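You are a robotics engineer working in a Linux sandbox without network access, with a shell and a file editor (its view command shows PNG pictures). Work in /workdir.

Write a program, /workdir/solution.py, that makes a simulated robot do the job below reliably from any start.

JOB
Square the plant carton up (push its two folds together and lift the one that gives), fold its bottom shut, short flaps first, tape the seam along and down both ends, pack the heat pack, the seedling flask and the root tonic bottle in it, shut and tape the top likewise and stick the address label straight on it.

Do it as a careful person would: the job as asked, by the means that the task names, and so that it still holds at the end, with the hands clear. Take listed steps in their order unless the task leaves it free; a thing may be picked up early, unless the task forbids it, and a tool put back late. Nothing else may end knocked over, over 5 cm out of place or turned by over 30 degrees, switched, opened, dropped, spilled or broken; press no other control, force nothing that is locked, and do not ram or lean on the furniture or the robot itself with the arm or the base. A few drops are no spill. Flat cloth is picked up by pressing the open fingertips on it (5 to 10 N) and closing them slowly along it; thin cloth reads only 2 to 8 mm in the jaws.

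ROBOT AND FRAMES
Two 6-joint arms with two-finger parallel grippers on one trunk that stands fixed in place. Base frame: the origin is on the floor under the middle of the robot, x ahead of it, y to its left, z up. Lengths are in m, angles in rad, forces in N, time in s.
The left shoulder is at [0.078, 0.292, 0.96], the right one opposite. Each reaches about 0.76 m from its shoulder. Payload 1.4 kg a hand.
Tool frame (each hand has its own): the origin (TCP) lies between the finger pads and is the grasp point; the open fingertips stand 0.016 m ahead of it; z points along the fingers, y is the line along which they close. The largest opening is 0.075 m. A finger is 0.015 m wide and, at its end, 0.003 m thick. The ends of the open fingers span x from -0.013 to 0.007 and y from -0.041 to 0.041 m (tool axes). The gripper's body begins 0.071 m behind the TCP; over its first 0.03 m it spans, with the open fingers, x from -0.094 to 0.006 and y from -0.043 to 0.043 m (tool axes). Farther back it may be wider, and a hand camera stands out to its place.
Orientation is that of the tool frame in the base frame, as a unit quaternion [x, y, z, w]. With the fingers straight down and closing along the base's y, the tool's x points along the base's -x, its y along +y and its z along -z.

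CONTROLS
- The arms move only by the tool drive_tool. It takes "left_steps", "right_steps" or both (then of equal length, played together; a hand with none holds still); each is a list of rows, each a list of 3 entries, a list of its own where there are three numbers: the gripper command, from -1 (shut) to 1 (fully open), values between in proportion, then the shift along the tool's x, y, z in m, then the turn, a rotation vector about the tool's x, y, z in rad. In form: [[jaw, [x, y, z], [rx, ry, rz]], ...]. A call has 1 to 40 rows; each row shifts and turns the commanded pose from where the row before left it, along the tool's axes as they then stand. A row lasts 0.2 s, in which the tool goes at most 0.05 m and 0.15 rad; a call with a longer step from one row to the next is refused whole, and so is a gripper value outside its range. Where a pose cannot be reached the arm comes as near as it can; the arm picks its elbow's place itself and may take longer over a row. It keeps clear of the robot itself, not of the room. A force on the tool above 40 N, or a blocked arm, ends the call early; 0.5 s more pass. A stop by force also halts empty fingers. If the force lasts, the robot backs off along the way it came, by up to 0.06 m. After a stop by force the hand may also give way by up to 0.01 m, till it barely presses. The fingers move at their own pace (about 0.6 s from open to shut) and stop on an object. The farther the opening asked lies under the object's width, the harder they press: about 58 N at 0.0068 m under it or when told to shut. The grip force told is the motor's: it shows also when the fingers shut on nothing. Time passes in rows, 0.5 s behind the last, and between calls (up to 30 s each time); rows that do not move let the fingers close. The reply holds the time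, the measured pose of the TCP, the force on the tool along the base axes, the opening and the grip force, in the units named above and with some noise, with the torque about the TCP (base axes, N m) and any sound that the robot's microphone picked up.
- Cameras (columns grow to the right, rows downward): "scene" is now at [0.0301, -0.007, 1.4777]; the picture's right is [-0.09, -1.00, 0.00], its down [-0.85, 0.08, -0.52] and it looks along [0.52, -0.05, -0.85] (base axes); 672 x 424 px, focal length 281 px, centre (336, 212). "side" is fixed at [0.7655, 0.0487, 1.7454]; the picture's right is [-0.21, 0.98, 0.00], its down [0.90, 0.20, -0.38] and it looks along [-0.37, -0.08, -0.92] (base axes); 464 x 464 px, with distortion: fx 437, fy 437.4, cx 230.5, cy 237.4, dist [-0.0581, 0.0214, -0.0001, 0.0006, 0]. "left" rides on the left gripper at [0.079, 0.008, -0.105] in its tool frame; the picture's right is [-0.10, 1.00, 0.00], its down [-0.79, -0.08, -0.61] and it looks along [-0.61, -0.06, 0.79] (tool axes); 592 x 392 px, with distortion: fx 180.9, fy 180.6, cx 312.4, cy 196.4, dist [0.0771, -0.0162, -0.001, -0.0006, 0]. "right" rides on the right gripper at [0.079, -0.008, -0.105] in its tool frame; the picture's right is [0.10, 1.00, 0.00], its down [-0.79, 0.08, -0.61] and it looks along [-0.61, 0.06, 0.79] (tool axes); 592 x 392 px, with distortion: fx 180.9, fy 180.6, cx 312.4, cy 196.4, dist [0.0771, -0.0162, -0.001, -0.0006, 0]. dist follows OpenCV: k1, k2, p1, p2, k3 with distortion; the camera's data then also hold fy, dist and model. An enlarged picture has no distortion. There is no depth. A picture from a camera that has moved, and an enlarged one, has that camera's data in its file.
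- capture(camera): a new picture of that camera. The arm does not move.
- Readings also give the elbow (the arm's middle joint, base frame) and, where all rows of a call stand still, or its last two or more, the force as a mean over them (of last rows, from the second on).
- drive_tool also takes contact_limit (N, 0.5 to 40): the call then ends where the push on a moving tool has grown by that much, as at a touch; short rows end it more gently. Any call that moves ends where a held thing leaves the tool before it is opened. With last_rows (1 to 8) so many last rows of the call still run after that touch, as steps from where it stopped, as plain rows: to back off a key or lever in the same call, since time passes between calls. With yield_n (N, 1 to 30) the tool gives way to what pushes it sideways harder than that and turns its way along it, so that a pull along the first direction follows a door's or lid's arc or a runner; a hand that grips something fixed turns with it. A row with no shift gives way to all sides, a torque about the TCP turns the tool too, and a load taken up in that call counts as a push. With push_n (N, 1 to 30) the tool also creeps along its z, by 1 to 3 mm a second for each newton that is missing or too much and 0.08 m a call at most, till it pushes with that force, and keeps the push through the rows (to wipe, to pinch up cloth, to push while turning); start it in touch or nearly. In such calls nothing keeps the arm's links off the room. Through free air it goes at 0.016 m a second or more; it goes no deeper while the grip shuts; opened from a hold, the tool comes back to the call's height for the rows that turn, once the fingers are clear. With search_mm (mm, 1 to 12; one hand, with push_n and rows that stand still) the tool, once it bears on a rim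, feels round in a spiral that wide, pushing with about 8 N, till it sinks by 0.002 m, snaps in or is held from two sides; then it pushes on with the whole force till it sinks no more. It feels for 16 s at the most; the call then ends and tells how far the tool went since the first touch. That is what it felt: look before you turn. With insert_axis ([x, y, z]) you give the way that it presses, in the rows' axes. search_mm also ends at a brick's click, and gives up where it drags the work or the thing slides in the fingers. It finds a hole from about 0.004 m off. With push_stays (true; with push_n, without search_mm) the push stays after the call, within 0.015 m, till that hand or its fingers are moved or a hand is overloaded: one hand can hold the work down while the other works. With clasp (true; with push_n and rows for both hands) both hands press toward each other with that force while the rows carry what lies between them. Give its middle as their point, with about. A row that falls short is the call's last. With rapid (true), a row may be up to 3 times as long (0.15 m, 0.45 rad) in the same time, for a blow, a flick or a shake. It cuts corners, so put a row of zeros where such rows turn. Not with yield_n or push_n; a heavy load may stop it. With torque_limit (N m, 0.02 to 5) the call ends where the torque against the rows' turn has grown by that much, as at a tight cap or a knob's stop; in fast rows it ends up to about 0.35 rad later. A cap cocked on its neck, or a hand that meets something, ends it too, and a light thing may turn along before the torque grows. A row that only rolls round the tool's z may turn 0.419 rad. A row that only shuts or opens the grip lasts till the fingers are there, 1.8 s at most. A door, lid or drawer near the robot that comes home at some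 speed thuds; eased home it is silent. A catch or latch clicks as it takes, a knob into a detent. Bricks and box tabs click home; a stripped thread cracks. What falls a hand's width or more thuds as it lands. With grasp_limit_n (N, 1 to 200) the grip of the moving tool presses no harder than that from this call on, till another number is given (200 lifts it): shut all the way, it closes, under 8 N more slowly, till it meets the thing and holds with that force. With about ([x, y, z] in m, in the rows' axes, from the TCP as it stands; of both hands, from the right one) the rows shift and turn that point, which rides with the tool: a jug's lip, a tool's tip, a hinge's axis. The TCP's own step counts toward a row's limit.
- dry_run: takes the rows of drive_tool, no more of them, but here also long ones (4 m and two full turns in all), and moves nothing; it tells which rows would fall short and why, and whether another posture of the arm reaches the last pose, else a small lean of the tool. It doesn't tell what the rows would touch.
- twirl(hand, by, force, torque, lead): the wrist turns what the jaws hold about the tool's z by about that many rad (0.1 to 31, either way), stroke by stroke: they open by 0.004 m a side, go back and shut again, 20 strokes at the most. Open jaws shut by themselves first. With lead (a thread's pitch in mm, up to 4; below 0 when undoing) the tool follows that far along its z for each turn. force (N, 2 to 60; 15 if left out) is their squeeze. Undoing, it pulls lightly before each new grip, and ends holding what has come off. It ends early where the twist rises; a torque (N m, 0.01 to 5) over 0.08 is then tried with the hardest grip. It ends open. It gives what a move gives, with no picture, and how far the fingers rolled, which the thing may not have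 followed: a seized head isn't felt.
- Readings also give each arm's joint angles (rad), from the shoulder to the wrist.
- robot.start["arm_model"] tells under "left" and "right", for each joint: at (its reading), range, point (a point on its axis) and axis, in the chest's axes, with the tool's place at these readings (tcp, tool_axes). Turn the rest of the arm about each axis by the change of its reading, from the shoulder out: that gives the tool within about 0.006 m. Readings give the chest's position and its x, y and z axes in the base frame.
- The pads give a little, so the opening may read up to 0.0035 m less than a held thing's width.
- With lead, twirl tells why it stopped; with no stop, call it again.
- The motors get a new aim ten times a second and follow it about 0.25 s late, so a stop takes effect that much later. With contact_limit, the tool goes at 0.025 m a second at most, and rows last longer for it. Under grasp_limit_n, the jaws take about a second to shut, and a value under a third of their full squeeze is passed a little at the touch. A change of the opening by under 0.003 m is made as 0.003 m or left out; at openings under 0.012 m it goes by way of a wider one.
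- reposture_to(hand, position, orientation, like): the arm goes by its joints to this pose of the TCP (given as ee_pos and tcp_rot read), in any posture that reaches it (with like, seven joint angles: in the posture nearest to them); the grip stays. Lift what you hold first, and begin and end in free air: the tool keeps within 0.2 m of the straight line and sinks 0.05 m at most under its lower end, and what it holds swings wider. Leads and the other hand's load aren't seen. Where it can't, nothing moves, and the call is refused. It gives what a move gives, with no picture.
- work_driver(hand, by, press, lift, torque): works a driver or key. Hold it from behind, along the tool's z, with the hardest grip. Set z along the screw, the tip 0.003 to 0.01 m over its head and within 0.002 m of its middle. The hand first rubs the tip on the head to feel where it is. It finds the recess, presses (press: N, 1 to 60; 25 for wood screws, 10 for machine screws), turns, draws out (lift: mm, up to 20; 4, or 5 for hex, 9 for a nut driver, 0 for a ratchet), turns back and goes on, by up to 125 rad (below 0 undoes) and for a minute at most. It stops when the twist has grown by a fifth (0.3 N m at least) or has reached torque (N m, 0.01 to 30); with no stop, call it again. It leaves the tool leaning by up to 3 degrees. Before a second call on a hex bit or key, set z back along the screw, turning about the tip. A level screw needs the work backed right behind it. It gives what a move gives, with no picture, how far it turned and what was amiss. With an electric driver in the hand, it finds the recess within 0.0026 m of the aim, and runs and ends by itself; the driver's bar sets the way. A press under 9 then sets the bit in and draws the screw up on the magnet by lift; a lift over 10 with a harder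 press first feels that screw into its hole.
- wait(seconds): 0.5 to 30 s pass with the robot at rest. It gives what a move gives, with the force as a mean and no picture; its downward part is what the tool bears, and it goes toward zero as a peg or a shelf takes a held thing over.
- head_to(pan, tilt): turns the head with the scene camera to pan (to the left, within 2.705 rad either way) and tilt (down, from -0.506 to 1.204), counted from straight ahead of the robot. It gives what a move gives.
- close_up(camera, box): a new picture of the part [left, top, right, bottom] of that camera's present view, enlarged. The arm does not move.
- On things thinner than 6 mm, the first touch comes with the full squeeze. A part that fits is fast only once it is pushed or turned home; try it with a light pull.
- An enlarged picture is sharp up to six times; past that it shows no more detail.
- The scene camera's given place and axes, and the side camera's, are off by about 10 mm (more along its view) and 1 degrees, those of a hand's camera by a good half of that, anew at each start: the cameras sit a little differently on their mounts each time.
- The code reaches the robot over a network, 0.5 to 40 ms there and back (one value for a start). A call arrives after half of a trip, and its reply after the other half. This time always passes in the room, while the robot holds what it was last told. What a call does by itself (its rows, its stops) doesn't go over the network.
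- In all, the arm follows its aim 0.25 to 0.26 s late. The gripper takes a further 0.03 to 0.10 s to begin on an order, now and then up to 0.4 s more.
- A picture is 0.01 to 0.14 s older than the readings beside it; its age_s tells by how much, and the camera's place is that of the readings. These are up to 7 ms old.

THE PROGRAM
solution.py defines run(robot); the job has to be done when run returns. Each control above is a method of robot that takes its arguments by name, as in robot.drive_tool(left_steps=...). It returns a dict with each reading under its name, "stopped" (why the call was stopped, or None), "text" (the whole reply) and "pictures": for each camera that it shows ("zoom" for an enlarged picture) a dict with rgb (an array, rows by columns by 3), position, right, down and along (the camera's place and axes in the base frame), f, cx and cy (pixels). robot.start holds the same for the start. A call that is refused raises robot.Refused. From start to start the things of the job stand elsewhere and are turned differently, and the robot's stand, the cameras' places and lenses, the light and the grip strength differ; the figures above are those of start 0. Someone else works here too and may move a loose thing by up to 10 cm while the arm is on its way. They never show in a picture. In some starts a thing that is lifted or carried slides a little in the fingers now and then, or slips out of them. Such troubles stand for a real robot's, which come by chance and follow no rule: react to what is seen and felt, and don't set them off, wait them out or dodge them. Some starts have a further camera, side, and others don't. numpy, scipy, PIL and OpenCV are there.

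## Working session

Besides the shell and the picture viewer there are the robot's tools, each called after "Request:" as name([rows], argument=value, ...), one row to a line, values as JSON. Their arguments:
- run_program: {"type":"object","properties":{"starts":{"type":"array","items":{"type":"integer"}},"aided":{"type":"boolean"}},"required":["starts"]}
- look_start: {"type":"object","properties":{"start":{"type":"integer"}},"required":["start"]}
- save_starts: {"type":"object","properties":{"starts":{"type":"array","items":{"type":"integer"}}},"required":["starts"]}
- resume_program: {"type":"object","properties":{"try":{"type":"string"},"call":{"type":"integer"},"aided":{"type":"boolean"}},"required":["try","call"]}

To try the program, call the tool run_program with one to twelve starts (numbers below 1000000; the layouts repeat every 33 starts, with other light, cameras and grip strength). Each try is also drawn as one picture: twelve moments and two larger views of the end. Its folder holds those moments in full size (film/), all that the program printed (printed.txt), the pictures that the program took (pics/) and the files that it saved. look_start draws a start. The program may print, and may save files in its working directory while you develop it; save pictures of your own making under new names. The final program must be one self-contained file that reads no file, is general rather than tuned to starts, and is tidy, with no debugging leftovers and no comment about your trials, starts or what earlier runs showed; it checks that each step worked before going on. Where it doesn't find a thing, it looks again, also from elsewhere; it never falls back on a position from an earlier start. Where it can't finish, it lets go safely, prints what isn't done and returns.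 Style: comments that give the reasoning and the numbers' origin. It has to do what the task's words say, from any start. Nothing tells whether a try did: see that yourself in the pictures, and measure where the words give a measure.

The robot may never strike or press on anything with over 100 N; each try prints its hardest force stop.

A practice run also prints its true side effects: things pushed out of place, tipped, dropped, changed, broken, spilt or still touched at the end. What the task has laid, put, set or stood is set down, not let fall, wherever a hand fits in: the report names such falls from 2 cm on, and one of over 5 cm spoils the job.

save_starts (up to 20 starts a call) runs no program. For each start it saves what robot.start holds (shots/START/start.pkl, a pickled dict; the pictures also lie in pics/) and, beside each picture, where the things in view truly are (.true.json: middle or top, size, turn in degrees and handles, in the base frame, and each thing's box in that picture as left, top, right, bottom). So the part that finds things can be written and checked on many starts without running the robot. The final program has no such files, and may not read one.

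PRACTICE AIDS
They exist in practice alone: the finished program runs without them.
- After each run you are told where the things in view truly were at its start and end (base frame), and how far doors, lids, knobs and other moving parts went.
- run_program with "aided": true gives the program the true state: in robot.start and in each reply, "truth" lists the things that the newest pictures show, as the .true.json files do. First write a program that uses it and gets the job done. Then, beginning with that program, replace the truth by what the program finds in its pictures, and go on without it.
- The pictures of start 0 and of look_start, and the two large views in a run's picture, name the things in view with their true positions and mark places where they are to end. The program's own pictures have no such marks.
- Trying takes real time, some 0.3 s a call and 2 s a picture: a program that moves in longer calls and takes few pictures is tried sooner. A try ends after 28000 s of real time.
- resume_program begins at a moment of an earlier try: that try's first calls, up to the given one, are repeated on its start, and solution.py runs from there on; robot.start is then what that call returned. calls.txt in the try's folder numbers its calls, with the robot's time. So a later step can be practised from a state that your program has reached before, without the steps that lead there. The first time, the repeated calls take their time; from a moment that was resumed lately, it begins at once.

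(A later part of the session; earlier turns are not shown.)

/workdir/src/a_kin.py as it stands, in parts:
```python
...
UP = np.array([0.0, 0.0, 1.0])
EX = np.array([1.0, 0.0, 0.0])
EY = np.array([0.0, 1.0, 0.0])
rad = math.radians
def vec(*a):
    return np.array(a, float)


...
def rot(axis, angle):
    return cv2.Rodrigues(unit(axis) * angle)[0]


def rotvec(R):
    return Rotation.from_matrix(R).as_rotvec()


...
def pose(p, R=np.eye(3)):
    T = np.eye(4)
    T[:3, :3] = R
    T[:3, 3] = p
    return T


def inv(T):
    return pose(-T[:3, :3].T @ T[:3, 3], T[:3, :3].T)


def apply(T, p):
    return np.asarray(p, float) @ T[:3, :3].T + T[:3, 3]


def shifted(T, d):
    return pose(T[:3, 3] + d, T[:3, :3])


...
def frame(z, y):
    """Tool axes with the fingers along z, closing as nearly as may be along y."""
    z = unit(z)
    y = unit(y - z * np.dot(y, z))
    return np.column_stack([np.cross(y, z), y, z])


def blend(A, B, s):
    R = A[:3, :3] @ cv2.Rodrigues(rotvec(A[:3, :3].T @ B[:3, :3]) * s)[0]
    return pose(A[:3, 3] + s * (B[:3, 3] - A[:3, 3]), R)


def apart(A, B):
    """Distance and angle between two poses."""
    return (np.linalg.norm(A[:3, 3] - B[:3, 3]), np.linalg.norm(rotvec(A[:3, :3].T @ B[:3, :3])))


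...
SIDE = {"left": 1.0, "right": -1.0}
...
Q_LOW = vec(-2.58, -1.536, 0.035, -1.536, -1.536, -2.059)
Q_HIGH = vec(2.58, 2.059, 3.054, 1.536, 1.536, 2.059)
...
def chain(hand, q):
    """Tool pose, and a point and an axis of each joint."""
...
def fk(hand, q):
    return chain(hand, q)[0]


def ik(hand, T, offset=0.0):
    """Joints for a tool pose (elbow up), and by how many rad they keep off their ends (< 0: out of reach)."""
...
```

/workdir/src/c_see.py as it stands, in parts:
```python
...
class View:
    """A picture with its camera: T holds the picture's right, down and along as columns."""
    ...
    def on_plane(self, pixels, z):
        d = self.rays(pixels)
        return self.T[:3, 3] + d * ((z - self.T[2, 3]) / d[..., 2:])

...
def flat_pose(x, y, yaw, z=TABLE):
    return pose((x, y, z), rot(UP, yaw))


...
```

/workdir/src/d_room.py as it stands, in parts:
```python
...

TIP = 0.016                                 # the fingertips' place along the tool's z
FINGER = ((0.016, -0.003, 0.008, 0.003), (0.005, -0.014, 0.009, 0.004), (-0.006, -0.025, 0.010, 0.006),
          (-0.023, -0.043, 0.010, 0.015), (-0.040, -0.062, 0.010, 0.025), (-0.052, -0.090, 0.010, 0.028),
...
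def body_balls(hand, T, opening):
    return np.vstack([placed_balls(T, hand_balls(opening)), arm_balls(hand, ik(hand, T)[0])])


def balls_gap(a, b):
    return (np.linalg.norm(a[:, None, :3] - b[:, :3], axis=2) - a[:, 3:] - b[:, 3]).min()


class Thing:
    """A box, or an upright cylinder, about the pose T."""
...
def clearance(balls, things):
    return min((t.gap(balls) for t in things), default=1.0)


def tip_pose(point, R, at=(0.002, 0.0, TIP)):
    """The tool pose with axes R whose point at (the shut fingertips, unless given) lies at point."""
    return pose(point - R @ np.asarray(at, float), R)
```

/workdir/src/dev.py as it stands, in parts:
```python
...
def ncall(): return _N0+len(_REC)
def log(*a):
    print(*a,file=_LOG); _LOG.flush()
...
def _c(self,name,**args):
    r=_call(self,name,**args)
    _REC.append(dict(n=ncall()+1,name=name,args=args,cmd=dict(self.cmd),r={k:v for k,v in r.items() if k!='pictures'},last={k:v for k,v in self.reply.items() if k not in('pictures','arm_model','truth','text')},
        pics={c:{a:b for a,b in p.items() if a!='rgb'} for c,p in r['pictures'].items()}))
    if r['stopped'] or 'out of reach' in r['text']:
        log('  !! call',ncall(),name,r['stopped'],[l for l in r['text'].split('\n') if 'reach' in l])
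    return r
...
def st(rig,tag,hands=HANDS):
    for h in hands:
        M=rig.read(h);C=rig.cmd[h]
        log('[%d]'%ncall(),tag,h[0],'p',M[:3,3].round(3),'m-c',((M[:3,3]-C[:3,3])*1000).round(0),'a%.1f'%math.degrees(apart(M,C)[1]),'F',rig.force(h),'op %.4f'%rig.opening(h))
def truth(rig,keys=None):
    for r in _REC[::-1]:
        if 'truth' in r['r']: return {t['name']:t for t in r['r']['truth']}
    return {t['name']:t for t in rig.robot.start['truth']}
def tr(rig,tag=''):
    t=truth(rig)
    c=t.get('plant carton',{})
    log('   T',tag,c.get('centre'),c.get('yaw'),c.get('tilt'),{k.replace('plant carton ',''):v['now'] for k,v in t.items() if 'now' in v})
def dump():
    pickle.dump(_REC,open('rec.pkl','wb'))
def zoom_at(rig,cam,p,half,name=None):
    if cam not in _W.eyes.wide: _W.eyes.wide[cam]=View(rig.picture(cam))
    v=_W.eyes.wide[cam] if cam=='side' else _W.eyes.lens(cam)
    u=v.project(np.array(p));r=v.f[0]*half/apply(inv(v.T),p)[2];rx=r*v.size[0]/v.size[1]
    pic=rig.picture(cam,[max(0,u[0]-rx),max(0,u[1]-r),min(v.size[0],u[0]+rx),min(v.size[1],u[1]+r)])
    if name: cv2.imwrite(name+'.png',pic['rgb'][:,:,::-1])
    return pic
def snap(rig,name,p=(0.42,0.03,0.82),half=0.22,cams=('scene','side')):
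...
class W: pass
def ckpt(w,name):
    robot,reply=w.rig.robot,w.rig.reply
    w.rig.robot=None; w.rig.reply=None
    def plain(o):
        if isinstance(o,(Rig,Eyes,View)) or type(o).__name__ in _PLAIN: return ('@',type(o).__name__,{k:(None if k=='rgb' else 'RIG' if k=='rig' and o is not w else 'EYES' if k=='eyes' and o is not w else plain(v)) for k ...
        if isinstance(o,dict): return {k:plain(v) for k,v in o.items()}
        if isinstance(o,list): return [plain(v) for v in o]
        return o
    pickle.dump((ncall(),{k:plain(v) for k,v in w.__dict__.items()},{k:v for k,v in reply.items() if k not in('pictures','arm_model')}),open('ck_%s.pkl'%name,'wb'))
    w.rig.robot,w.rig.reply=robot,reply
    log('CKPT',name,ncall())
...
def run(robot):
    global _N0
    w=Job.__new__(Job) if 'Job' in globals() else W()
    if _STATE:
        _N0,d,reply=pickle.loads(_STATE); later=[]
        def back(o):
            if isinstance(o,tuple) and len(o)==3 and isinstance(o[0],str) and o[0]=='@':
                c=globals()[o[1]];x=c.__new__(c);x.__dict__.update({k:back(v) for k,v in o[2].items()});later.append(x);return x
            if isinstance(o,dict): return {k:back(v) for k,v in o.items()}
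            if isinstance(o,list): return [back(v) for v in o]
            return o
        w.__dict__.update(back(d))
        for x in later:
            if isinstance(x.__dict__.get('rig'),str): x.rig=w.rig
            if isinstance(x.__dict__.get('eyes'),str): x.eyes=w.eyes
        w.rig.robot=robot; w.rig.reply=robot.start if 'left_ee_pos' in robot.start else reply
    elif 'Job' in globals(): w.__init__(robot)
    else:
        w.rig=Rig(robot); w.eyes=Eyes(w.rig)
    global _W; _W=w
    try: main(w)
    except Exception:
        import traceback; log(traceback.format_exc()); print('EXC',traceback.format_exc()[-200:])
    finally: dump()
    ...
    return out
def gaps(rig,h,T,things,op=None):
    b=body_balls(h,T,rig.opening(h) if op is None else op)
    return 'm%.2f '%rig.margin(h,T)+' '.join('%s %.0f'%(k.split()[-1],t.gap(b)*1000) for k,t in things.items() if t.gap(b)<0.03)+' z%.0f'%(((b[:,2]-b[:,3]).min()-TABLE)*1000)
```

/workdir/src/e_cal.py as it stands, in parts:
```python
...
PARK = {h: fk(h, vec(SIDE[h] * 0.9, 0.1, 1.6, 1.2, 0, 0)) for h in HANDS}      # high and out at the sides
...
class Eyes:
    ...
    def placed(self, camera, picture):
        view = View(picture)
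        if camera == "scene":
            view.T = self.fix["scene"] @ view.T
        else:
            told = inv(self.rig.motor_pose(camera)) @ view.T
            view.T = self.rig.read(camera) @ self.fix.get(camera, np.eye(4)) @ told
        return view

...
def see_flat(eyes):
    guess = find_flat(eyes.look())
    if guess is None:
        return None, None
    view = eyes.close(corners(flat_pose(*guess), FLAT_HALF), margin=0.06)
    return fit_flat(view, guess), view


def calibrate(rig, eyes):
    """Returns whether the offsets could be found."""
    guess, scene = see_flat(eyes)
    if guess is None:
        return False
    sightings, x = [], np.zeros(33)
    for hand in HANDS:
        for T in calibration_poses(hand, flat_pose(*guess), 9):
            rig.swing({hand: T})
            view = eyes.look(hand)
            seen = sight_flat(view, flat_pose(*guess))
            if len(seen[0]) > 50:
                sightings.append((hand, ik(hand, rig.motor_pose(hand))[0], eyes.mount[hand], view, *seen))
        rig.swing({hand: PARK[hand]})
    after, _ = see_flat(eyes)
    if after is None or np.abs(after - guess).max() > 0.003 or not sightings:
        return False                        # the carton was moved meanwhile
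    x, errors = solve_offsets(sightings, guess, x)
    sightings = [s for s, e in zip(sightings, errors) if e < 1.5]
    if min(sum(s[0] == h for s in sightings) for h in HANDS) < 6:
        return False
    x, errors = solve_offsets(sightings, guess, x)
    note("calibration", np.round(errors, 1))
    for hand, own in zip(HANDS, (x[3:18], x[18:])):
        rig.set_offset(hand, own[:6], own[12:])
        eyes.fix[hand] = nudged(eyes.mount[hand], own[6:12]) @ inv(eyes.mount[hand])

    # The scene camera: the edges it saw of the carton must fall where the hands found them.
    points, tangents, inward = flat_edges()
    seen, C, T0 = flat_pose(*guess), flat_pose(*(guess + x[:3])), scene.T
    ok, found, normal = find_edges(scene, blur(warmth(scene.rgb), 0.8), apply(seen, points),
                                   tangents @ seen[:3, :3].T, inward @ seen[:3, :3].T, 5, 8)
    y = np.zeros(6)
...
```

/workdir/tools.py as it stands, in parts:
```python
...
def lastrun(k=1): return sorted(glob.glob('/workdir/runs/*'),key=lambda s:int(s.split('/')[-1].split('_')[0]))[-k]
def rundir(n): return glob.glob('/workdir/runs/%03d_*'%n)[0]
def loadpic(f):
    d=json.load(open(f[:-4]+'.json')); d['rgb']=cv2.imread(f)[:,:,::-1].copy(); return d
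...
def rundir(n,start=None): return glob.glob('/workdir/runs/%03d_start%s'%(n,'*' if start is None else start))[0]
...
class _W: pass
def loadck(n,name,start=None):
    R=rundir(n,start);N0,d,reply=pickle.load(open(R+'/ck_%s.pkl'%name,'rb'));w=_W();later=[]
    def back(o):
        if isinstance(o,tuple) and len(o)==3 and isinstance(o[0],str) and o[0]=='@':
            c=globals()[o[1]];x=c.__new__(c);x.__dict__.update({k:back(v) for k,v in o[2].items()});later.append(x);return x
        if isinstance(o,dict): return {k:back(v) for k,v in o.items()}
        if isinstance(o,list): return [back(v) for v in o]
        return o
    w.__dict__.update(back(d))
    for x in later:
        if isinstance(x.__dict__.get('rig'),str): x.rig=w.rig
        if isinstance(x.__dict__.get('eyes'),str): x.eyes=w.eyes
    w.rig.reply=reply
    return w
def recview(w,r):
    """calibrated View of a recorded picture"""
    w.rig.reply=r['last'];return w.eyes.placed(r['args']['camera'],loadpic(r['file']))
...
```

```bash
cd /workdir && cat > src/b_rig.py <<'E'

# ------------------------------------------------------------------- motion

HANDS = ("left", "right")
OPEN, SHUT = 1.0, -1.0
MAX_OPENING = 0.075
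TIP = 0.016                                 # the fingertips' place along the tool's z
STIFFNESS = vec(80, 80, 80, 12, 12, 12)     # N m per rad: each joint's torque over its lag, from the readings
LAG = vec(0.004, 0.011, 0.009, 0.010, 0.010, 0.008)     # rad by which friction holds each joint back


class Failed(Exception):
    """A step did not work and cannot be put right."""


def jaw_for(width):
    return float(np.clip(2 * width / MAX_OPENING - 1, -1, 1))


def line(A, B, step=0.03, turn=0.12):
    """Poses from A (left out) to B, no more than step (m) and turn (rad) apart."""
    d, a = apart(A, B)
    n = max(1, math.ceil(max(d / step, a / turn) - 1e-6))
    return [blend(A, B, (i + 1) / n) for i in range(n)]


def through(A, ways, step=0.03, turn=0.12):
    out = []
    for B in ways:
        out += line(A, B, step, turn)
        A = B
    return out


class Arm:
    """One arm, steered by true tool poses in the base frame.

    The motors' readings differ from true poses by the joints' zero offsets and a shift of the whole arm.
    The joints are soft springs with friction, so the command is the aim plus what each joint will lag by:
    its friction, the load's weight and the push that is wanted.
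    """

    def __init__(self, rig, hand):
        self.rig, self.hand = rig, hand
        self.offset, self.shift = np.zeros(6), np.zeros(3)
        self.jaw = jaw_for(self.opening())
        self.weight, self.weight_at = 0.0, np.zeros(3)
        self.restart()

    def restart(self):
        """Take the arm to be told just where it is, as at the start and after a stop."""
        self.told, self.aim = self.motor_pose(), self.read()
        self.lead, self.trim = np.zeros(6), np.zeros(6)
        self.push, self.push_at = np.zeros(3), vec(0, 0, TIP)

    def motor_pose(self):
        reply = self.rig.reply
        return pose(reply[self.hand + "_ee_pos"], Rotation.from_quat(reply[self.hand + "_tcp_rot"]).as_matrix())

    def joints(self):
        return ik(self.hand, self.motor_pose())[0]

    def tool_at(self, q):
        return shifted(fk(self.hand, q + self.offset), self.shift)

    def read(self):
        return self.tool_at(self.joints())

    def solve(self, T):
        """The motors' angles for a true pose, and their margin to the joints' ends."""
        q, margin = ik(self.hand, shifted(T, -self.shift), self.offset)
        return q - self.offset, margin

    def margin(self, T):
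        return self.solve(T)[1]

    def set_offset(self, offset, shift):
        q = self.solve(self.aim)[0]
        self.offset, self.shift = offset, shift
        self.aim = self.tool_at(q)

    def opening(self):
        return self.rig.reply[self.hand + "_opening"]

    def force(self):
        return np.array(self.rig.reply[self.hand + "_contact_force"])

    def command(self, T, push):
        """Take T as the next aim; returns the motor pose to ask for."""
        q = self.solve(T)[0]
        change = q - self.solve(self.aim)[0]
        self.aim = T
        self.lead = np.clip(self.lead + 10 * change, -LAG, LAG)
        self.trim = self.trim * math.exp(-np.linalg.norm(change) / 0.5)     # a trim holds near its posture only
        tool, points, axes = chain(self.hand, q + self.offset)
        moment = (np.cross(apply(tool, self.push_at) - points, push)
                  + np.cross(apply(tool, self.weight_at) - points, self.weight * UP))
        q = q + self.lead + self.trim + np.sum(axes * moment, 1) / STIFFNESS
        return fk(self.hand, np.clip(q, Q_LOW + 0.005, Q_HIGH - 0.005))

    def move(self, *ways, step=0.03, turn=0.12, push=None, **options):
        """Along straight lines; the push (N, base axes) changes evenly to the one given, or to none."""
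        return self.rig.play({self: through(self.aim, ways, step, turn)}, {self: push}, **options)

    def move_by(self, d, **options):
        return self.move(shifted(self.aim, d), **options)

    def arc(self, T):
        """The path to T that is straight in the joints; unlike a straight line it never leaves their range."""
        a, b = self.solve(self.aim)[0], self.solve(T)[0]
        fine = [self.tool_at(a + (b - a) * s) for s in np.linspace(0, 1, 21)]
        worst = np.max([apart(A, B) for A, B in zip(fine, fine[1:])], axis=0)
        n = max(1, math.ceil(20 * max(worst[0] / 0.035, worst[1] / 0.11)))
        return [self.tool_at(a + (b - a) * (i + 1) / n) for i in range(n)]

    def swing(self, T):
        return self.rig.play({self: self.arc(T)})

    def grip(self, jaw, force=None):
        self.jaw = jaw
        options = {} if force is None else {"grasp_limit_n": force}
        self.rig.play({self: [self.aim]}, {self: self.push}, **options)
        return self.opening()

    def settle(self, tolerance=0.001, tries=4):
        """In free air: trim each joint until the tool reads its aim."""
        for _ in range(tries):
            d, a = apart(self.read(), self.aim)
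            if d < tolerance and a < 12 * tolerance:
                break
            error = self.solve(self.aim)[0] - self.joints()
            off = np.abs(error) > tolerance * vec(1, 1, 1, 2, 2, 5)
            self.lead = np.where(off, 0.8 * LAG * np.sign(error), self.lead)
            self.trim = np.clip(self.trim + np.where(off, error, 0) * 0.9, -0.1, 0.1)
            self.rig.play({self: [self.aim]}, {self: self.push})


class Rig:
    """The robot with its two arms and its last readings."""

    def __init__(self, robot):
        self.robot = robot
        self.reply = robot.start
        self.left, self.right = self.arms = [Arm(self, hand) for hand in HANDS]

    def arm(self, hand):
        return self.left if hand == "left" else self.right

    def call(self, name, **args):
        reply = getattr(self.robot, name)(**args)
        if "left_ee_pos" in reply:
            self.reply = reply
        return reply

    def play(self, paths, pushes=None, **options):
        """Run each arm's poses, one a row, side by side. Returns why it stopped early, or None.

        drive_tool's rows count from the commanded pose, which the robot does not tell, so it is tracked here.
        """
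        n, commands = max(len(p) for p in paths.values()), {}
        for arm, path in paths.items():
            push = (pushes or {}).get(arm)
            push = np.zeros(3) if push is None else np.asarray(push, float)
            pushed = push if push.ndim == 2 else np.linspace(arm.push, push, n + 1)[1:]
            commands[arm] = [arm.told] + [arm.command(path[min(i, len(path) - 1)], pushed[i]) for i in range(n)]
            arm.push = pushed[-1]
        rows = {arm: [] for arm in paths}
        for i in range(n):
            parts = max(len(line(c[i], c[i + 1], 0.048, 0.145)) for c in commands.values())
            for arm, c in commands.items():
                D = [inv(blend(c[i], c[i + 1], k / parts)) @ blend(c[i], c[i + 1], (k + 1) / parts) for k in range(parts)]
                rows[arm] += [[arm.jaw, d[:3, 3].tolist(), rotvec(d[:3, :3]).tolist()] for d in D]
                arm.told = c[i + 1]
        for first in range(0, len(rows[arm]), 40):
            reply = self.call("drive_tool", **{a.hand + "_steps": r[first:first + 40] for a, r in rows.items()}, **options)
            why = reply["stopped"] or ("out of reach" if "out of reach" in reply["text"] else None)
            if why:
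                for arm in paths:
                    arm.restart()
                return why
        return None

    def move_both(self, left, right, step=0.03, turn=0.12, pushes=(None, None), **options):
        goals = dict(zip(self.arms, (left, right)))
        n = max(len(line(arm.aim, T, step, turn)) for arm, T in goals.items())
        return self.play({arm: [blend(arm.aim, T, (i + 1) / n) for i in range(n)] for arm, T in goals.items()},
                         dict(zip(self.arms, pushes)), **options)

    def picture(self, camera, box=None):
        if box is None:
            return self.call("capture", camera=camera)["pictures"][camera]
        return self.call("close_up", camera=camera, box=[int(round(v)) for v in box])["pictures"]["zoom"]
E
python3 - <<'E'
import re
s=open('src/d_room.py').read()
s=s.replace("TIP = 0.016                                 # the fingertips' place along the tool's z\n","")
open('src/d_room.py','w').write(s)
s=open('src/e_cal.py').read()
s=s.replace("self.rig.motor_pose(camera)","self.rig.arm(camera).motor_pose()").replace("self.rig.read(camera)","self.rig.arm(camera).read()")
s=s.replace("rig.swing({hand: T})","rig.arm(hand).swing(T)").replace("rig.swing({hand: PARK[hand]})","rig.arm(hand).swing(PARK[hand])")
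s=s.replace("ik(hand, rig.motor_pose(hand))[0]","rig.arm(hand).joints()").replace("rig.set_offset(hand, own[:6], own[12:])","rig.arm(hand).set_offset(own[:6], own[12:])")
open('src/e_cal.py','w').write(s)
s=open('src/dev.py').read()
s=s.replace("cmd=dict(self.cmd)","aim={a.hand:a.aim for a in self.arms},told={a.hand:a.told for a in self.arms}")
a=s.index("def st(");b=s.index("def truth(")
s=s[:a]+'''def st(tag,*arms,C=None,at=None):
    for a in arms or _W.rig.arms:
        M=a.read();p=apply(M,a.push_at if at is None else at)
        log('[%d]'%ncall(),tag,a.hand[0],'tip',(p if C is None else apply(inv(C),p)).round(4),'m-a',((M[:3,3]-a.aim[:3,3])*1000).round(0),'a%.1f'%math.degrees(apart(M,a.aim)[1]),'F',a.force(),'op %.4f'%a.opening())
'''+s[b:]
a=s.index("def ckpt(");b=s.index("    elif 'Job' in globals()")
s=s[:a]+'''import io
class _P(pickle.Pickler):
    def persistent_id(self,o):
        if o is _W.rig.robot: return 'robot'
        if isinstance(o,type) and globals().get(o.__name__) is o and o.__name__ in _OWN: return 'c:'+o.__name__
        if isinstance(o,np.ndarray) and o.ndim==3 and o.dtype==np.uint8: return 'img'
def _load(b,robot):
    class U(pickle.Unpickler):
        def persistent_load(self,k): return robot if k=='robot' else None if k=='img' else globals()[k[2:]]
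    return U(io.BytesIO(b)).load()
def ckpt(w,name):
    reply=w.rig.reply;w.rig.reply={k:v for k,v in reply.items() if k not in('pictures','arm_model','truth','text')}
    f=io.BytesIO();_P(f,4).dump(w.__dict__);w.rig.reply=reply
    pickle.dump((ncall(),f.getvalue()),open('ck_%s.pkl'%name,'wb'))
    log('CKPT',name,ncall())
_OWN=('Carton','Gun','Thing','Room','Rig','Arm','Eyes','View','Job')
def run(robot):
    global _N0
    w=Job.__new__(Job) if 'Job' in globals() else W()
    if _STATE:
        _N0,b=pickle.loads(_STATE);w.__dict__.update(_load(b,robot))
        if 'left_ee_pos' in robot.start: w.rig.reply=robot.start
'''+s[b:]
s=s.replace("def gaps(rig,h,T,things,op=None):\n    b=body_balls(h,T,rig.opening(h) if op is None else op)\n    return 'm%.2f '%rig.margin(h,T)","def gaps(a,T,things={},op=None):\n    b=body_balls(a.hand,T,a.opening() if op is None else op)\n    return 'm%.2f '%a.margin(T)")
s=s.replace("k.replace('plant carton ',''):v['now']","''.join(x[0] for x in k.split()[2:]).replace('bbf','Kb').replace('btf','Kt').replace('fbf','Fb').replace('ftf','Ft').replace('lbf','Lb').replace('ltf','Lt').replace('rbf','Rb').replace('rtf','Rt'):v['now']").replace("for k,v in t.items() if 'now' in v})","for k,v in sorted(t.items()) if 'now' in v and 'plant carton' in k})")
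open('src/dev.py','w').write(s)
s=open('tools.py').read()
a=s.index("def loadck");b=s.index("def recview")
s=s[:a]+'''def loadck(n,name,start=None):
    import io
    N0,b=pickle.load(open(rundir(n,start)+'/ck_%s.pkl'%name,'rb'));w=Job.__new__(Job) if 'Job' in globals() else _W()
    class U(pickle.Unpickler):
        def persistent_load(self,k): return None if k in('robot','img') else globals()[k[2:]]
    w.__dict__.update(U(io.BytesIO(b)).load());return w
'''+s[b:]
open('tools.py','w').write(s)
E
cat > exp/e12.py <<'E'
def main(w):
    rig,eyes=w.rig,w.eyes
    rig.play({a:a.arc(PARK[a.hand]) for a in rig.arms})
    log(calibrate(rig,eyes))
    w.flat,_=see_flat(eyes);log(w.flat)
    ckpt(w,'cal')
    C=flat_pose(*w.flat);Y=C[:3,1];X=C[:3,0];L,R=rig.arms
    R.jaw=SHUT
    T=tip_pose(apply(C,(-0.02,0.0,0.0125)),C[:3,:3]@rot(UP,0.9)@rot(EY,-0.3)@frame(-UP,EY))
    R.swing(shifted(T,0.06*UP));st('a',R,C=C);R.move(shifted(T,0.01*UP),step=0.02);st('a',R,C=C);R.settle();st('settled',R,C=C)
    R.move(T,step=0.005,push=-5*UP);st('press',R,C=C)
    L.jaw=OPEN
    RL=C[:3,:3]@rot(UP,-0.5)@rot(EY,rad(30))@frame(EX,UP)
    tip=vec(0.002,-0.0375,TIP);L.push_at=tip
    T=tip_pose(apply(C,(-0.131,0.01,0.0065)),RL,tip);log(gaps(L,T,op=0.075),balls_gap(body_balls('left',T,0.075),body_balls('right',R.aim,0)))
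    L.swing(shifted(T,-0.04*X+0.05*UP));L.move(shifted(T,-0.04*X),step=0.02);st('b',L,C=C)
    L.move(shifted(T,-0.012*X),step=0.01);st('b',L,C=C);L.settle(0.0007);st('settled',L,C=C)
    zoom_at(rig,'left',apply(T,tip),0.03,'z0')
    L.move(shifted(T,0.004*X),step=0.005);st('in',L,C=C)
    zoom_at(rig,'left',apply(T,tip),0.03,'z1')
    L.move(shifted(T,0.025*X),step=0.005);st('in2',L,C=C)
    zoom_at(rig,'left',apply(T,tip),0.03,'z2');snap(rig,'in2');tr(rig)
    L.move(shifted(T,0.025*X-0.002*UP),push=-5*UP);st('press',L,C=C)
    ckpt(w,'in')
E
./mk exp/e12.py
```

```text
(no output)
```

Request:
run_program(starts=[17], aided=true)

```text
start 17: the program ran to its end; ended at 93 s after 64 calls; force stops 0; side effects: mo carton back is still touched; mo carton front bottom is still touched; picture: runs/017_start17/film.png
truly, at the start (base frame, m): plant carton middle [0.467, 0.049, 0.742], turned -86.0 degrees; heat pack middle [0.593, 0.217, 0.751], turned 60.0 degrees; plant carton inside top [0.418, 0.046, 0.818], turned -86.0 degrees; seedling flask middle [0.442, 0.234, 0.779], turned 173.0 degrees; root tonic bottle middle [0.711, 0.214, 0.781], turned 143.0 degrees; address label middle [0.585, -0.263, 0.815], turned -128.0 degrees; plant carton back bottom flap middle [0.383, -0.106, 0.751], turned to 0.0 degrees (shut 90.0, open 0.0); plant carton front bottom flap middle [0.374, 0.044, 0.742], turned to 0.0 degrees (shut 90.0, open 0.0); plant carton left bottom flap middle [0.375, 0.079, 0.748], turned to 0.0 degrees (shut 90.0, open 0.0); plant carton back wall middle [0.477, -0.1, 0.751], turned to 178.0 degrees (shut 90.0, open 0.0); plant carton left wall middle [0.465, 0.085, 0.748], turned to 2.0 degrees (shut 90.0, open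 0.0); plant carton back top flap middle [0.57, -0.094, 0.751], turned to 0.0 degrees (shut 90.0, open 0.0); plant carton front top flap middle [0.561, 0.055, 0.742], turned to 0.0 degrees (shut 90.0, open 0.0); plant carton left top flap middle [0.555, 0.09, 0.748], turned to 0.0 degrees (shut 90.0, open 0.0); green tape gun middle [0.517, 0.37, 0.769], turned 1.0 degrees
truly, at the end (base frame, m): plant carton middle [0.485, 0.05, 0.742], turned -83.0 degrees; heat pack middle [0.594, 0.224, 0.751], turned 62.0 degrees; plant carton inside top [0.436, 0.044, 0.819], turned -83.0 degrees; seedling flask middle [0.442, 0.234, 0.779], turned 173.0 degrees; root tonic bottle middle [0.711, 0.214, 0.781], turned 143.0 degrees; address label middle [0.585, -0.263, 0.815], turned -128.0 degrees; plant carton back wall middle [0.504, -0.098, 0.751], turned to 178.0 degrees (shut 90.0, open 0.0); plant carton front bottom flap middle [0.392, 0.039, 0.742], turned to -0.0 degrees (shut 90.0, open 0.0); plant carton back bottom flap middle [0.41, -0.11, 0.751], turned to 0.2 degrees (shut 90.0, open 0.0); plant carton left bottom flap middle [0.391, 0.074, 0.748], turned to 0.0 degrees (shut 90.0, open 0.0); plant carton left wall middle [0.481, 0.085, 0.748], turned to 2.0 degrees (shut 90.0, open 0.0); plant carton back top flap middle [0.597, -0.087, 0.751], turned to 0.0 degrees (shut 90.0, open 0.0); plant carton front top flap middle [0.578, 0.062, 0.742], turned to 0.0 degrees (shut 90.0, open 0.0); plant carton left top flap middle [0.57, 0.096, 0.748], turned to -0.0 degrees (shut 90.0, open 0.0); label feeder middle [0.605, -0.279, 0.777], turned -128.0 degrees; carton leaflet middle [0.818, -0.078, 0.873], turned -90.0 degrees
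truly, parts that move: plant carton back bottom flap turns from 90 (shut) to 0 (open) degrees: 0 at the start, 0 to 0.2 on the way, 0.2 at the end; plant carton front bottom flap turns from 90 (shut) to 0 (open) degrees: 0 at the start, 0 to 0 on the way, -0 at the end; plant carton left bottom flap turns from 90 (shut) to 0 (open) degrees: 0 at the start, 0 to 0 on the way, 0 at the end; plant carton back wall turns from 90 (shut) to 0 (open) degrees: 178 at the start, 178 to 178 on the way, 178 at the end; plant carton left wall turns from 90 (shut) to 0 (open) degrees: 2 at the start, 2 to 2 on the way, 2 at the end; plant carton back top flap turns from 90 (shut) to 0 (open) degrees: 0 at the start, 0 to 0 on the way, 0 at the end; plant carton front top flap turns from 90 (shut) to 0 (open) degrees: 0 at the start, 0 to 0 on the way, 0 at the end; plant carton left top flap turns from 90 (shut) to 0 (open) degrees: 0 at the start, 0 to 0 on the way, -0 at the end
```

```bash
cd /workdir && R=$(./last) && cat $R/log.txt; ./mont 2 700 $R/z*.png $R/s_*.png
```

```text
[43] calibration [0.5 0.3 0.4 0.2 0.5 0.1 0.7 0.2 0.2 0.3 0.2 0.3 0.5 0.8 0.6 0.3 0.2 0.2]
[43] scene [-0.0027  0.0003  0.0152 -0.0038 -0.0007  0.0042] [ 0.4783 -0.0227  0.0666]
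True
[ 0.4784 -0.023   0.066 ]
CKPT cal 45
[46] a r tip [-0.0175  0.0001  0.0753] m-a [ 1. -1.  2.] a0.4 F [-0.8 -0.2  0.7] op 0.0000
[47] a r tip [-0.021  -0.0001  0.0218] m-a [-2. -2. -1.] a0.6 F [-0.1 -0.6  2. ] op 0.0000
[51] settled r tip [-0.0196  0.0007  0.0229] m-a [-1. -1. -0.] a0.3 F [ 0.7  0.5 -0.9] op 0.0000
[52] press r tip [-0.0244 -0.0024  0.0128] m-a [-5. -4. -0.] a1.3 F [-5.7 -2.8  8.3] op 0.0000
m0.72  z4 0.03171019052559721
  !! call 54 drive_tool None ["left hand out of reach, approached as far as the arm can: row 2 (row 2: the arm would meet the robot's body; short by 0.01 m and 0.0 rad)"]
[54] b l tip [-0.1542 -0.0013  0.0679] m-a [0. 0. 0.] a0.0 F [-0.5  1.5  3.5] op 0.0751
  !! call 55 drive_tool None ["left hand out of reach, approached as far as the arm can: row 1 (row 1: the arm would meet the robot's body; short by 0.011 m and 0.0 rad)"]
[55] b l tip [-0.1546 -0.0012  0.0661] m-a [0. 0. 0.] a0.0 F [-1.4  1.9  1.2] op 0.0751
[55] settled l tip [-0.1546 -0.0012  0.0661] m-a [0. 0. 0.] a0.0 F [-1.4  1.9  1.2] op 0.0751
  !! call 57 drive_tool None ["left hand out of reach, approached as far as the arm can: row 3 (row 3: the arm would meet the robot's body; short by 0.003 m and 0.0 rad)"]
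[57] in l tip [-0.1455 -0.0029  0.0606] m-a [0. 0. 0.] a0.0 F [-2.2  3.   2.7] op 0.0751
[59] in2 l tip [-0.0901 -0.0101  0.0401] m-a [ 1. -9.  1.] a2.1 F [-5.1  4.3  4. ] op 0.0751
   T  [0.485, 0.05, 0.742] -83.0 0 {'Kb': 0.2, 'Kt': 0.0, 'bw': 178.0, 'Fb': -0.0, 'Ft': 0.0, 'Lb': 0.0, 'Lt': -0.0, 'lw': 2.0}
[64] press l tip [-0.0906 -0.0096  0.0387] m-a [ 1. -8.  2.] a2.0 F [-3.9  4.4 10.9] op 0.0745
CKPT in 64
```

View /tmp/a.png

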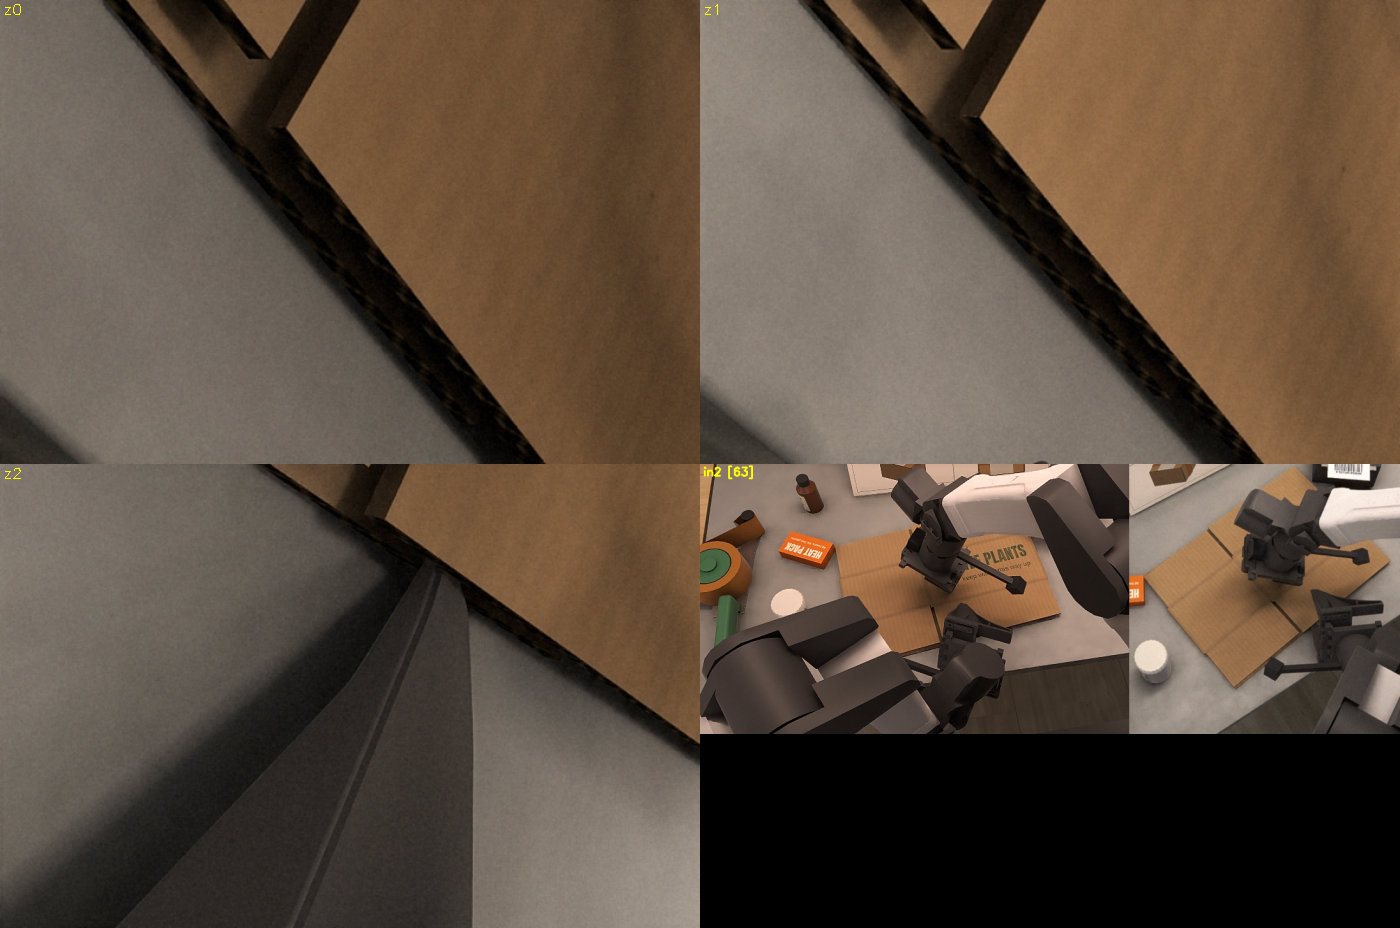

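```bash
cd /workdir && cat > exp/e13.py <<'E'
def main(w):
    rig,eyes=w.rig,w.eyes
    rng=np.random.default_rng(1);out=[]
    for k in range(260):
        a=rig.arms[k%2];h=a.hand
        while True:
            q=rng.uniform((-1.6,-0.8,1.0,-1.5,-1.5,-2),(1.6,2.0,3.0,1.5,1.5,2));T=fk(h,q)
            b=body_balls(h,T,0.075)
            if 0.74<T[2,3]<1.15 and T[0,3]>0.2 and -0.15<SIDE[h]*T[1,3]<0.45 and T[0,2]>-0.3 and T[2,2]<0.3 and ik(h,T)[1]>0.02 and abs(ik(h,T)[0]-q).max()<1e-3:
                lo=b[(b[:,0]-b[:,3]<0.2)&(b[:,2]-b[:,3]<0.95)]
                if len(lo) or rng.random()<0.05: break
        q0=ik(h,a.told)[0];P=[fk(h,q0+(q-q0)*s) for s in np.linspace(0,1,31)]
        rows=[[1,(inv(A)@B)[:3,3].tolist(),rotvec((inv(A)@B)[:3,:3]).tolist()] for A,B in zip(P,P[1:])]
        try: r=rig.robot.dry_run(**{h+'_steps':rows})
        except Exception as e: log(e);continue
        out.append((h,q0,q,r['text']))
    pickle.dump(out,open('dr.pkl','wb'))
E
./mk exp/e13.py 17 cal; python3 - <<'E'
exec(open('/workdir/tools.py').read())
v=View(loadpic('start0/pics/000_scene.png'))
for z in (0.8,0.85,0.893): print(z,v.on_plane([(130,322),(530,280)],z))
E
```

```text
resume try runs/017_start17 call 45
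0.8 [[ 0.1911  0.4482  0.8   ]
 [ 0.2005 -0.5032  0.8   ]]
0.85 [[ 0.1792  0.4147  0.85  ]
 [ 0.1879 -0.4666  0.85  ]]
0.893 [[ 0.169   0.3858  0.893 ]
 [ 0.1771 -0.4351  0.893 ]]
```

Request:
resume_program(try="runs/017_start17", call=45, aided=true)

```text
start 17: the program ran to its end; ended at 82 s after 260 calls; force stops 0; side effects: none; picture: runs/018_start17/film.png
truly, at the start (base frame, m): plant carton middle [0.467, 0.049, 0.742], turned -86.0 degrees; heat pack middle [0.593, 0.217, 0.751], turned 60.0 degrees; plant carton inside top [0.418, 0.046, 0.818], turned -86.0 degrees; seedling flask middle [0.442, 0.234, 0.779], turned 173.0 degrees; root tonic bottle middle [0.711, 0.214, 0.781], turned 143.0 degrees; address label middle [0.585, -0.263, 0.815], turned -128.0 degrees; plant carton back bottom flap middle [0.383, -0.106, 0.751], turned to 0.0 degrees (shut 90.0, open 0.0); plant carton front bottom flap middle [0.374, 0.044, 0.742], turned to 0.0 degrees (shut 90.0, open 0.0); plant carton left bottom flap middle [0.375, 0.079, 0.748], turned to 0.0 degrees (shut 90.0, open 0.0); plant carton back wall middle [0.477, -0.1, 0.751], turned to 178.0 degrees (shut 90.0, open 0.0); plant carton left wall middle [0.465, 0.085, 0.748], turned to 2.0 degrees (shut 90.0, open 0.0); plant carton back top flap middle [0.57, -0.094, 0.751], turned to 0.0 degrees (shut 90.0, open 0.0); plant carton front top flap middle [0.561, 0.055, 0.742], turned to 0.0 degrees (shut 90.0, open 0.0); plant carton left top flap middle [0.555, 0.09, 0.748], turned to 0.0 degrees (shut 90.0, open 0.0); green tape gun middle [0.517, 0.37, 0.769], turned 1.0 degrees
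truly, at the end (base frame, m): plant carton middle [0.467, 0.049, 0.742], turned -86.0 degrees; heat pack middle [0.593, 0.217, 0.751], turned 60.0 degrees; plant carton inside top [0.418, 0.046, 0.818], turned -86.0 degrees; seedling flask middle [0.442, 0.234, 0.779], turned 173.0 degrees; root tonic bottle middle [0.711, 0.214, 0.781], turned 143.0 degrees; address label middle [0.585, -0.263, 0.815], turned -128.0 degrees; pot deck middle [0.518, -0.595, 0.754], turned -2.0 degrees; parts block middle [0.408, -0.82, 0.748], turned -90.0 degrees; level float middle [0.408, -0.863, 0.789], turned -90.0 degrees; green tape gun middle [0.517, 0.37, 0.769], turned 1.0 degrees
truly, parts that move: plant carton back bottom flap turns from 90 (shut) to 0 (open) degrees: 0 at the start, 0 to 0 on the way, 0 at the end; plant carton front bottom flap turns from 90 (shut) to 0 (open) degrees: 0 at the start, 0 to 0 on the way, 0 at the end; plant carton left bottom flap turns from 90 (shut) to 0 (open) degrees: 0 at the start, 0 to 0 on the way, 0 at the end; plant carton back wall turns from 90 (shut) to 0 (open) degrees: 178 at the start, 178 to 178 on the way, 178 at the end; plant carton left wall turns from 90 (shut) to 0 (open) degrees: 2 at the start, 2 to 2 on the way, 2 at the end; plant carton back top flap turns from 90 (shut) to 0 (open) degrees: 0 at the start, 0 to 0 on the way, 0 at the end; plant carton front top flap turns from 90 (shut) to 0 (open) degrees: 0 at the start, 0 to 0 on the way, 0 at the end; plant carton left top flap turns from 90 (shut) to 0 (open) degrees: 0 at the start, 0 to 0 on the way, 0 at the end
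```

```bash
cd /workdir && R=$(./last) && head -5 $R/log.txt; python3 - <<'E'
exec(open('/workdir/tools.py').read())
import re,collections
out=pickle.load(open(lastrun()+'/dr.pkl','rb'))
c=collections.Counter(re.sub(r'[\d.]+','N',o[3])[:230] for o in out)
for k,v in c.most_common(8): print(v,k)
E
```

```text
180 every row is in reach
5 left hand would fall short: row N, N, N, N, N, N, N, N, N (row N: the arm would meet the robot's body; short by N m and N rad; no clear posture reaches the last pose from here)
4 right hand would fall short: row N, N, N (row N: the arm would meet the robot's body; short by N m and N rad; no clear posture reaches the last pose from here; it does with the tool turned by [-N, N, N] rad about the base axes)
4 left hand would fall short: row N, N (row N: the arm would meet the robot's body; short by N m and N rad; no clear posture reaches the last pose from here; it does with the tool turned by [-N, N, -N] rad about the base axes)
3 right hand would fall short: row N (row N: the arm would meet the robot's body; short by N m and N rad; no clear posture reaches the last pose from here; it does with the tool turned by [-N, -N, -N] rad about the base axes)
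3 left hand would fall short: row N, N, N, N, N, N (row N: the arm would meet the robot's body; short by N m and N rad; no clear posture reaches the last pose from here)
3 right hand would fall short: row N, N (row N: the arm would meet the robot's body; short by N m and N rad; no clear posture reaches the last pose from here; it does with the tool turned by [-N, N, -N] rad about the base axes)
2 right hand would fall short: row N, N, N, N, N, N (row N: the arm would meet the robot's body; short by N m and N rad; no clear posture reaches the last pose from here)
```

```bash
cd /workdir && python3 - <<'E'
exec(open('/workdir/tools.py').read())
import re
from scipy.optimize import minimize
out=pickle.load(open(lastrun()+'/dr.pkl','rb'))
ok=[];bad=[]
for h,q0,q,t in out:
    if 'every row' in t: ok.append((h,q));continue
    m=re.search(r'short: row (\d+).*?\(row \d+: ([^;]*)',t);k=int(m[1])
    if 'body' not in m[2]: print(t[:150]);continue
    bad.append((h,q0+(q-q0)*k/30));ok.append((h,q0+(q-q0)*(k-1)/30))
B=lambda a:body_balls(a[0],fk(*a),0.075)
OK=[B(a) for a in ok];BAD=[B(a) for a in bad]
def gap(b,x):
    plat=Thing(pose((x[0]-0.3,0,x[1]-0.3)),(0.3,0.6,0.3));pole=Thing(pose((x[3],0,1.0)),(x[2],x[2],0.5),True)
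    return min(plat.gap(b),pole.gap(b))
def cost(x): return sum(max(0,-gap(b,x)) for b in OK)+sum(max(0,gap(b,x)) for b in BAD)
for z in (0.75,0.8,0.85,0.89):
    r=minimize(cost,[0.18,z,0.05,0],method='Nelder-Mead',options=dict(maxfev=250));print(r.x,r.fun)
x=r.x
print(np.sort([gap(b,x) for b in OK])[:20]);print(np.sort([gap(b,x) for b in BAD])[::-1][:20])
for a,b in zip(bad,BAD):
    if gap(b,x)>0.012: print(a[0],a[1].round(2),fk(*a)[:3,3],gap(b,x))
E
```

```text
[0.1532 0.8548 0.0247 0.0038] 1.144258485218221
[0.1532 0.8548 0.0207 0.0023] 1.1442577246105894
[0.1532 0.8548 0.0372 0.0008] 1.1494615861172424
[0.1532 0.8548 0.0271 0.0015] 1.1442580271937355
[-0.0959 -0.0462 -0.0407 -0.0348 -0.0339 -0.0287 -0.0275 -0.0236 -0.0209 -0.0206 -0.0205 -0.0163 -0.0148 -0.0136 -0.0108 -0.0104 -0.0103 -0.0086 -0.0085 -0.0084]
[0.0853 0.0816 0.0794 0.079  0.061  0.0591 0.0353 0.0276 0.0107 0.0093 0.0087 0.0076 0.0073 0.0072 0.0069 0.0064 0.0061 0.0054 0.0045 0.0034]
left [ 0.81 -0.33  2.41  1.04 -0.78  0.4 ] [0.2338 0.3318 0.9377] 0.07937939892338687
right [-0.81  0.01  2.36  1.08  0.94 -0.45] [ 0.2459 -0.3158  0.9232] 0.06100560558836861
right [ 0.08 -0.54  2.59  0.61 -0.03 -0.16] [ 0.2624 -0.2959  0.8936] 0.08160614596321954
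left [-1.11  0.1   2.86  1.26  1.39  0.8 ] [0.2437 0.3107 0.9852] 0.02755045896962214
right [-1.11 -0.12  2.33  1.31  0.69 -0.15] [ 0.1968 -0.349   0.9476] 0.059123344153408065
right [-1.14 -0.24  2.37  1.25  0.85 -0.22] [ 0.214  -0.3519  0.9616] 0.07900718667937713
left [ 1.   -0.26  2.61  1.05 -1.04  1.05] [0.2172 0.3137 0.906 ] 0.03526952187293127
left [ 0.69  0.13  2.34  1.35 -1.07  0.18] [0.2414 0.2647 0.9689] 0.08529813028157629
```

```bash
cd /workdir && cat > /tmp/f.py <<'E'
exec(open('/workdir/tools.py').read())
import re
from scipy.optimize import minimize
out=pickle.load(open(rundir(18)+'/dr.pkl','rb'))
ok=[];bad=[]
for h,q0,q,t in out:
    if 'every row' in t: ok.append((h,q));continue
    m=re.search(r'short: row (\d+).*?\(row \d+: ([^;]*)',t);k=int(m[1])
    bad.append((h,q0+(q-q0)*k/30));ok.append((h,q0+(q-q0)*(k-1)/30))
B=lambda a:body_balls(a[0],fk(*a),0.075)[:-5]
OK=[B(a) for a in ok];BAD=[B(a) for a in bad]
def things(x): return [Thing(pose((x[0]-0.3,0,x[1]-x[2]/2)),(0.3,0.6,x[2]/2)),Thing(pose((0,0,1.0)),(x[3],x[3],0.5),True)]+[Thing(pose((0.06,s*0.3,0.9)),(x[4],x[4],x[5]),True) for s in(1,-1)]
def gap(b,x): return clearance(b,things(x))
def cost(x): return sum(min(0.03,max(0,-gap(b,x))) for b in OK)+sum(min(0.03,max(0,gap(b,x))) for b in BAD)
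best=None
for z,t in ((0.86,0.05),(0.88,0.1),(0.85,0.2)):
    r=minimize(cost,[0.16,z,t,0.04,0.06,0.1],method='Nelder-Mead',options=dict(maxfev=300));print(r.x,r.fun)
    if best is None or r.fun<best.fun: best=r
x=best.x
print(np.sort([gap(b,x) for b in OK])[:20]);print(np.sort([gap(b,x) for b in BAD])[::-1][:20])
for a,b in list(zip(bad,BAD)):
    if gap(b,x)>0.012: print('bad',a[0],a[1].round(2),fk(*a)[:3,3],gap(b,x))
for a,b in list(zip(ok,OK)):
    if gap(b,x)<-0.015:
        k=np.argmin([gap(b[i:i+1],x) for i in range(len(b))]);print('ok',a[0],a[1].round(2),gap(b,x),k,len(b),b[k])
E
python3 /tmp/f.py
```

```text
[0.1587 0.845  0.043  0.0447 0.0407 0.1316] 0.5674887139364794
[0.1586 0.8464 0.0446 0.0489 0.0401 0.1371] 0.5735800308608313
[0.1542 0.8495 0.2629 0.0325 0.0375 0.1373] 0.6211959146572104
[-0.0489 -0.0462 -0.0396 -0.0364 -0.0355 -0.0329 -0.0277 -0.0258 -0.0236 -0.0191 -0.017  -0.0151 -0.0149 -0.0145 -0.0134 -0.0123 -0.0119 -0.0082 -0.0073 -0.0062]
[0.0293 0.0162 0.0132 0.012  0.0096 0.0079 0.0065 0.0065 0.006  0.0045 0.0038 0.0038 0.0038 0.0034 0.0029 0.0028 0.0027 0.0021 0.0019 0.0017]
bad right [-0.81  0.01  2.36  1.08  0.94 -0.45] [ 0.2459 -0.3158  0.9232] 0.016198683686565508
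bad right [ 0.08 -0.54  2.59  0.61 -0.03 -0.16] [ 0.2624 -0.2959  0.8936] 0.013186705007871741
bad left [ 0.69  0.13  2.34  1.35 -1.07  0.18] [0.2414 0.2647 0.9689] 0.029332721061448398
ok right [ 0.66  0.72  2.63  0.13 -0.74 -1.42] -0.027714708176757044 123 128 [ 0.1696 -0.2156  0.8507  0.04  ]
ok right [-1.05  0.78  2.44  0.52  1.19  1.55] -0.03955496227552615 121 128 [ 0.1612 -0.4782  0.8374  0.042 ]
ok left [-0.75  0.74  2.5   0.43  0.64  1.25] -0.015065194103579062 123 128 [0.1779 0.1899 0.861  0.04  ]
ok left [-0.33  1.05  2.62 -0.11  1.03  1.22] -0.03288364171426053 123 128 [0.1645 0.2639 0.7979 0.04  ]
ok right [-1.26  0.33  2.42  0.93  1.   -1.52] -0.03638689194319497 120 128 [ 0.0746 -0.4433  0.8297  0.021 ]
ok right [-1.16  0.93  1.96  1.24  0.75  0.45] -0.023559630594332682 121 128 [ 0.1747 -0.5639  0.8543  0.042 ]
ok right [-1.16  0.9   2.12  1.16  1.01  1.84] -0.03554227334498495 121 128 [ 0.1613 -0.5322  0.851   0.042 ]
ok right [ 0.58  0.76  2.62  0.21 -1.4  -1.78] -0.02578756392341781 123 128 [ 0.1723 -0.227   0.8491  0.04  ]
ok right [-1.21  1.15  1.89  1.23  0.77 -0.53] -0.046224748819179505 123 128 [ 0.1525 -0.5446  0.8337  0.04  ]
ok right [ 0.64  0.56  2.77 -0.37 -1.1  -1.11] -0.019134380389430952 123 128 [ 0.1784 -0.2109  0.8519  0.04  ]
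ok right [-0.81 -0.73  2.89  0.7   0.73  1.1 ] -0.017013176701808984 123 128 [ 0.1038 -0.3462  0.9894  0.04  ]
ok right [-1.32  1.2   2.32  0.41  1.29  1.12] -0.04885376374093304 122 128 [ 0.1174 -0.5231  0.8058  0.045 ]
```

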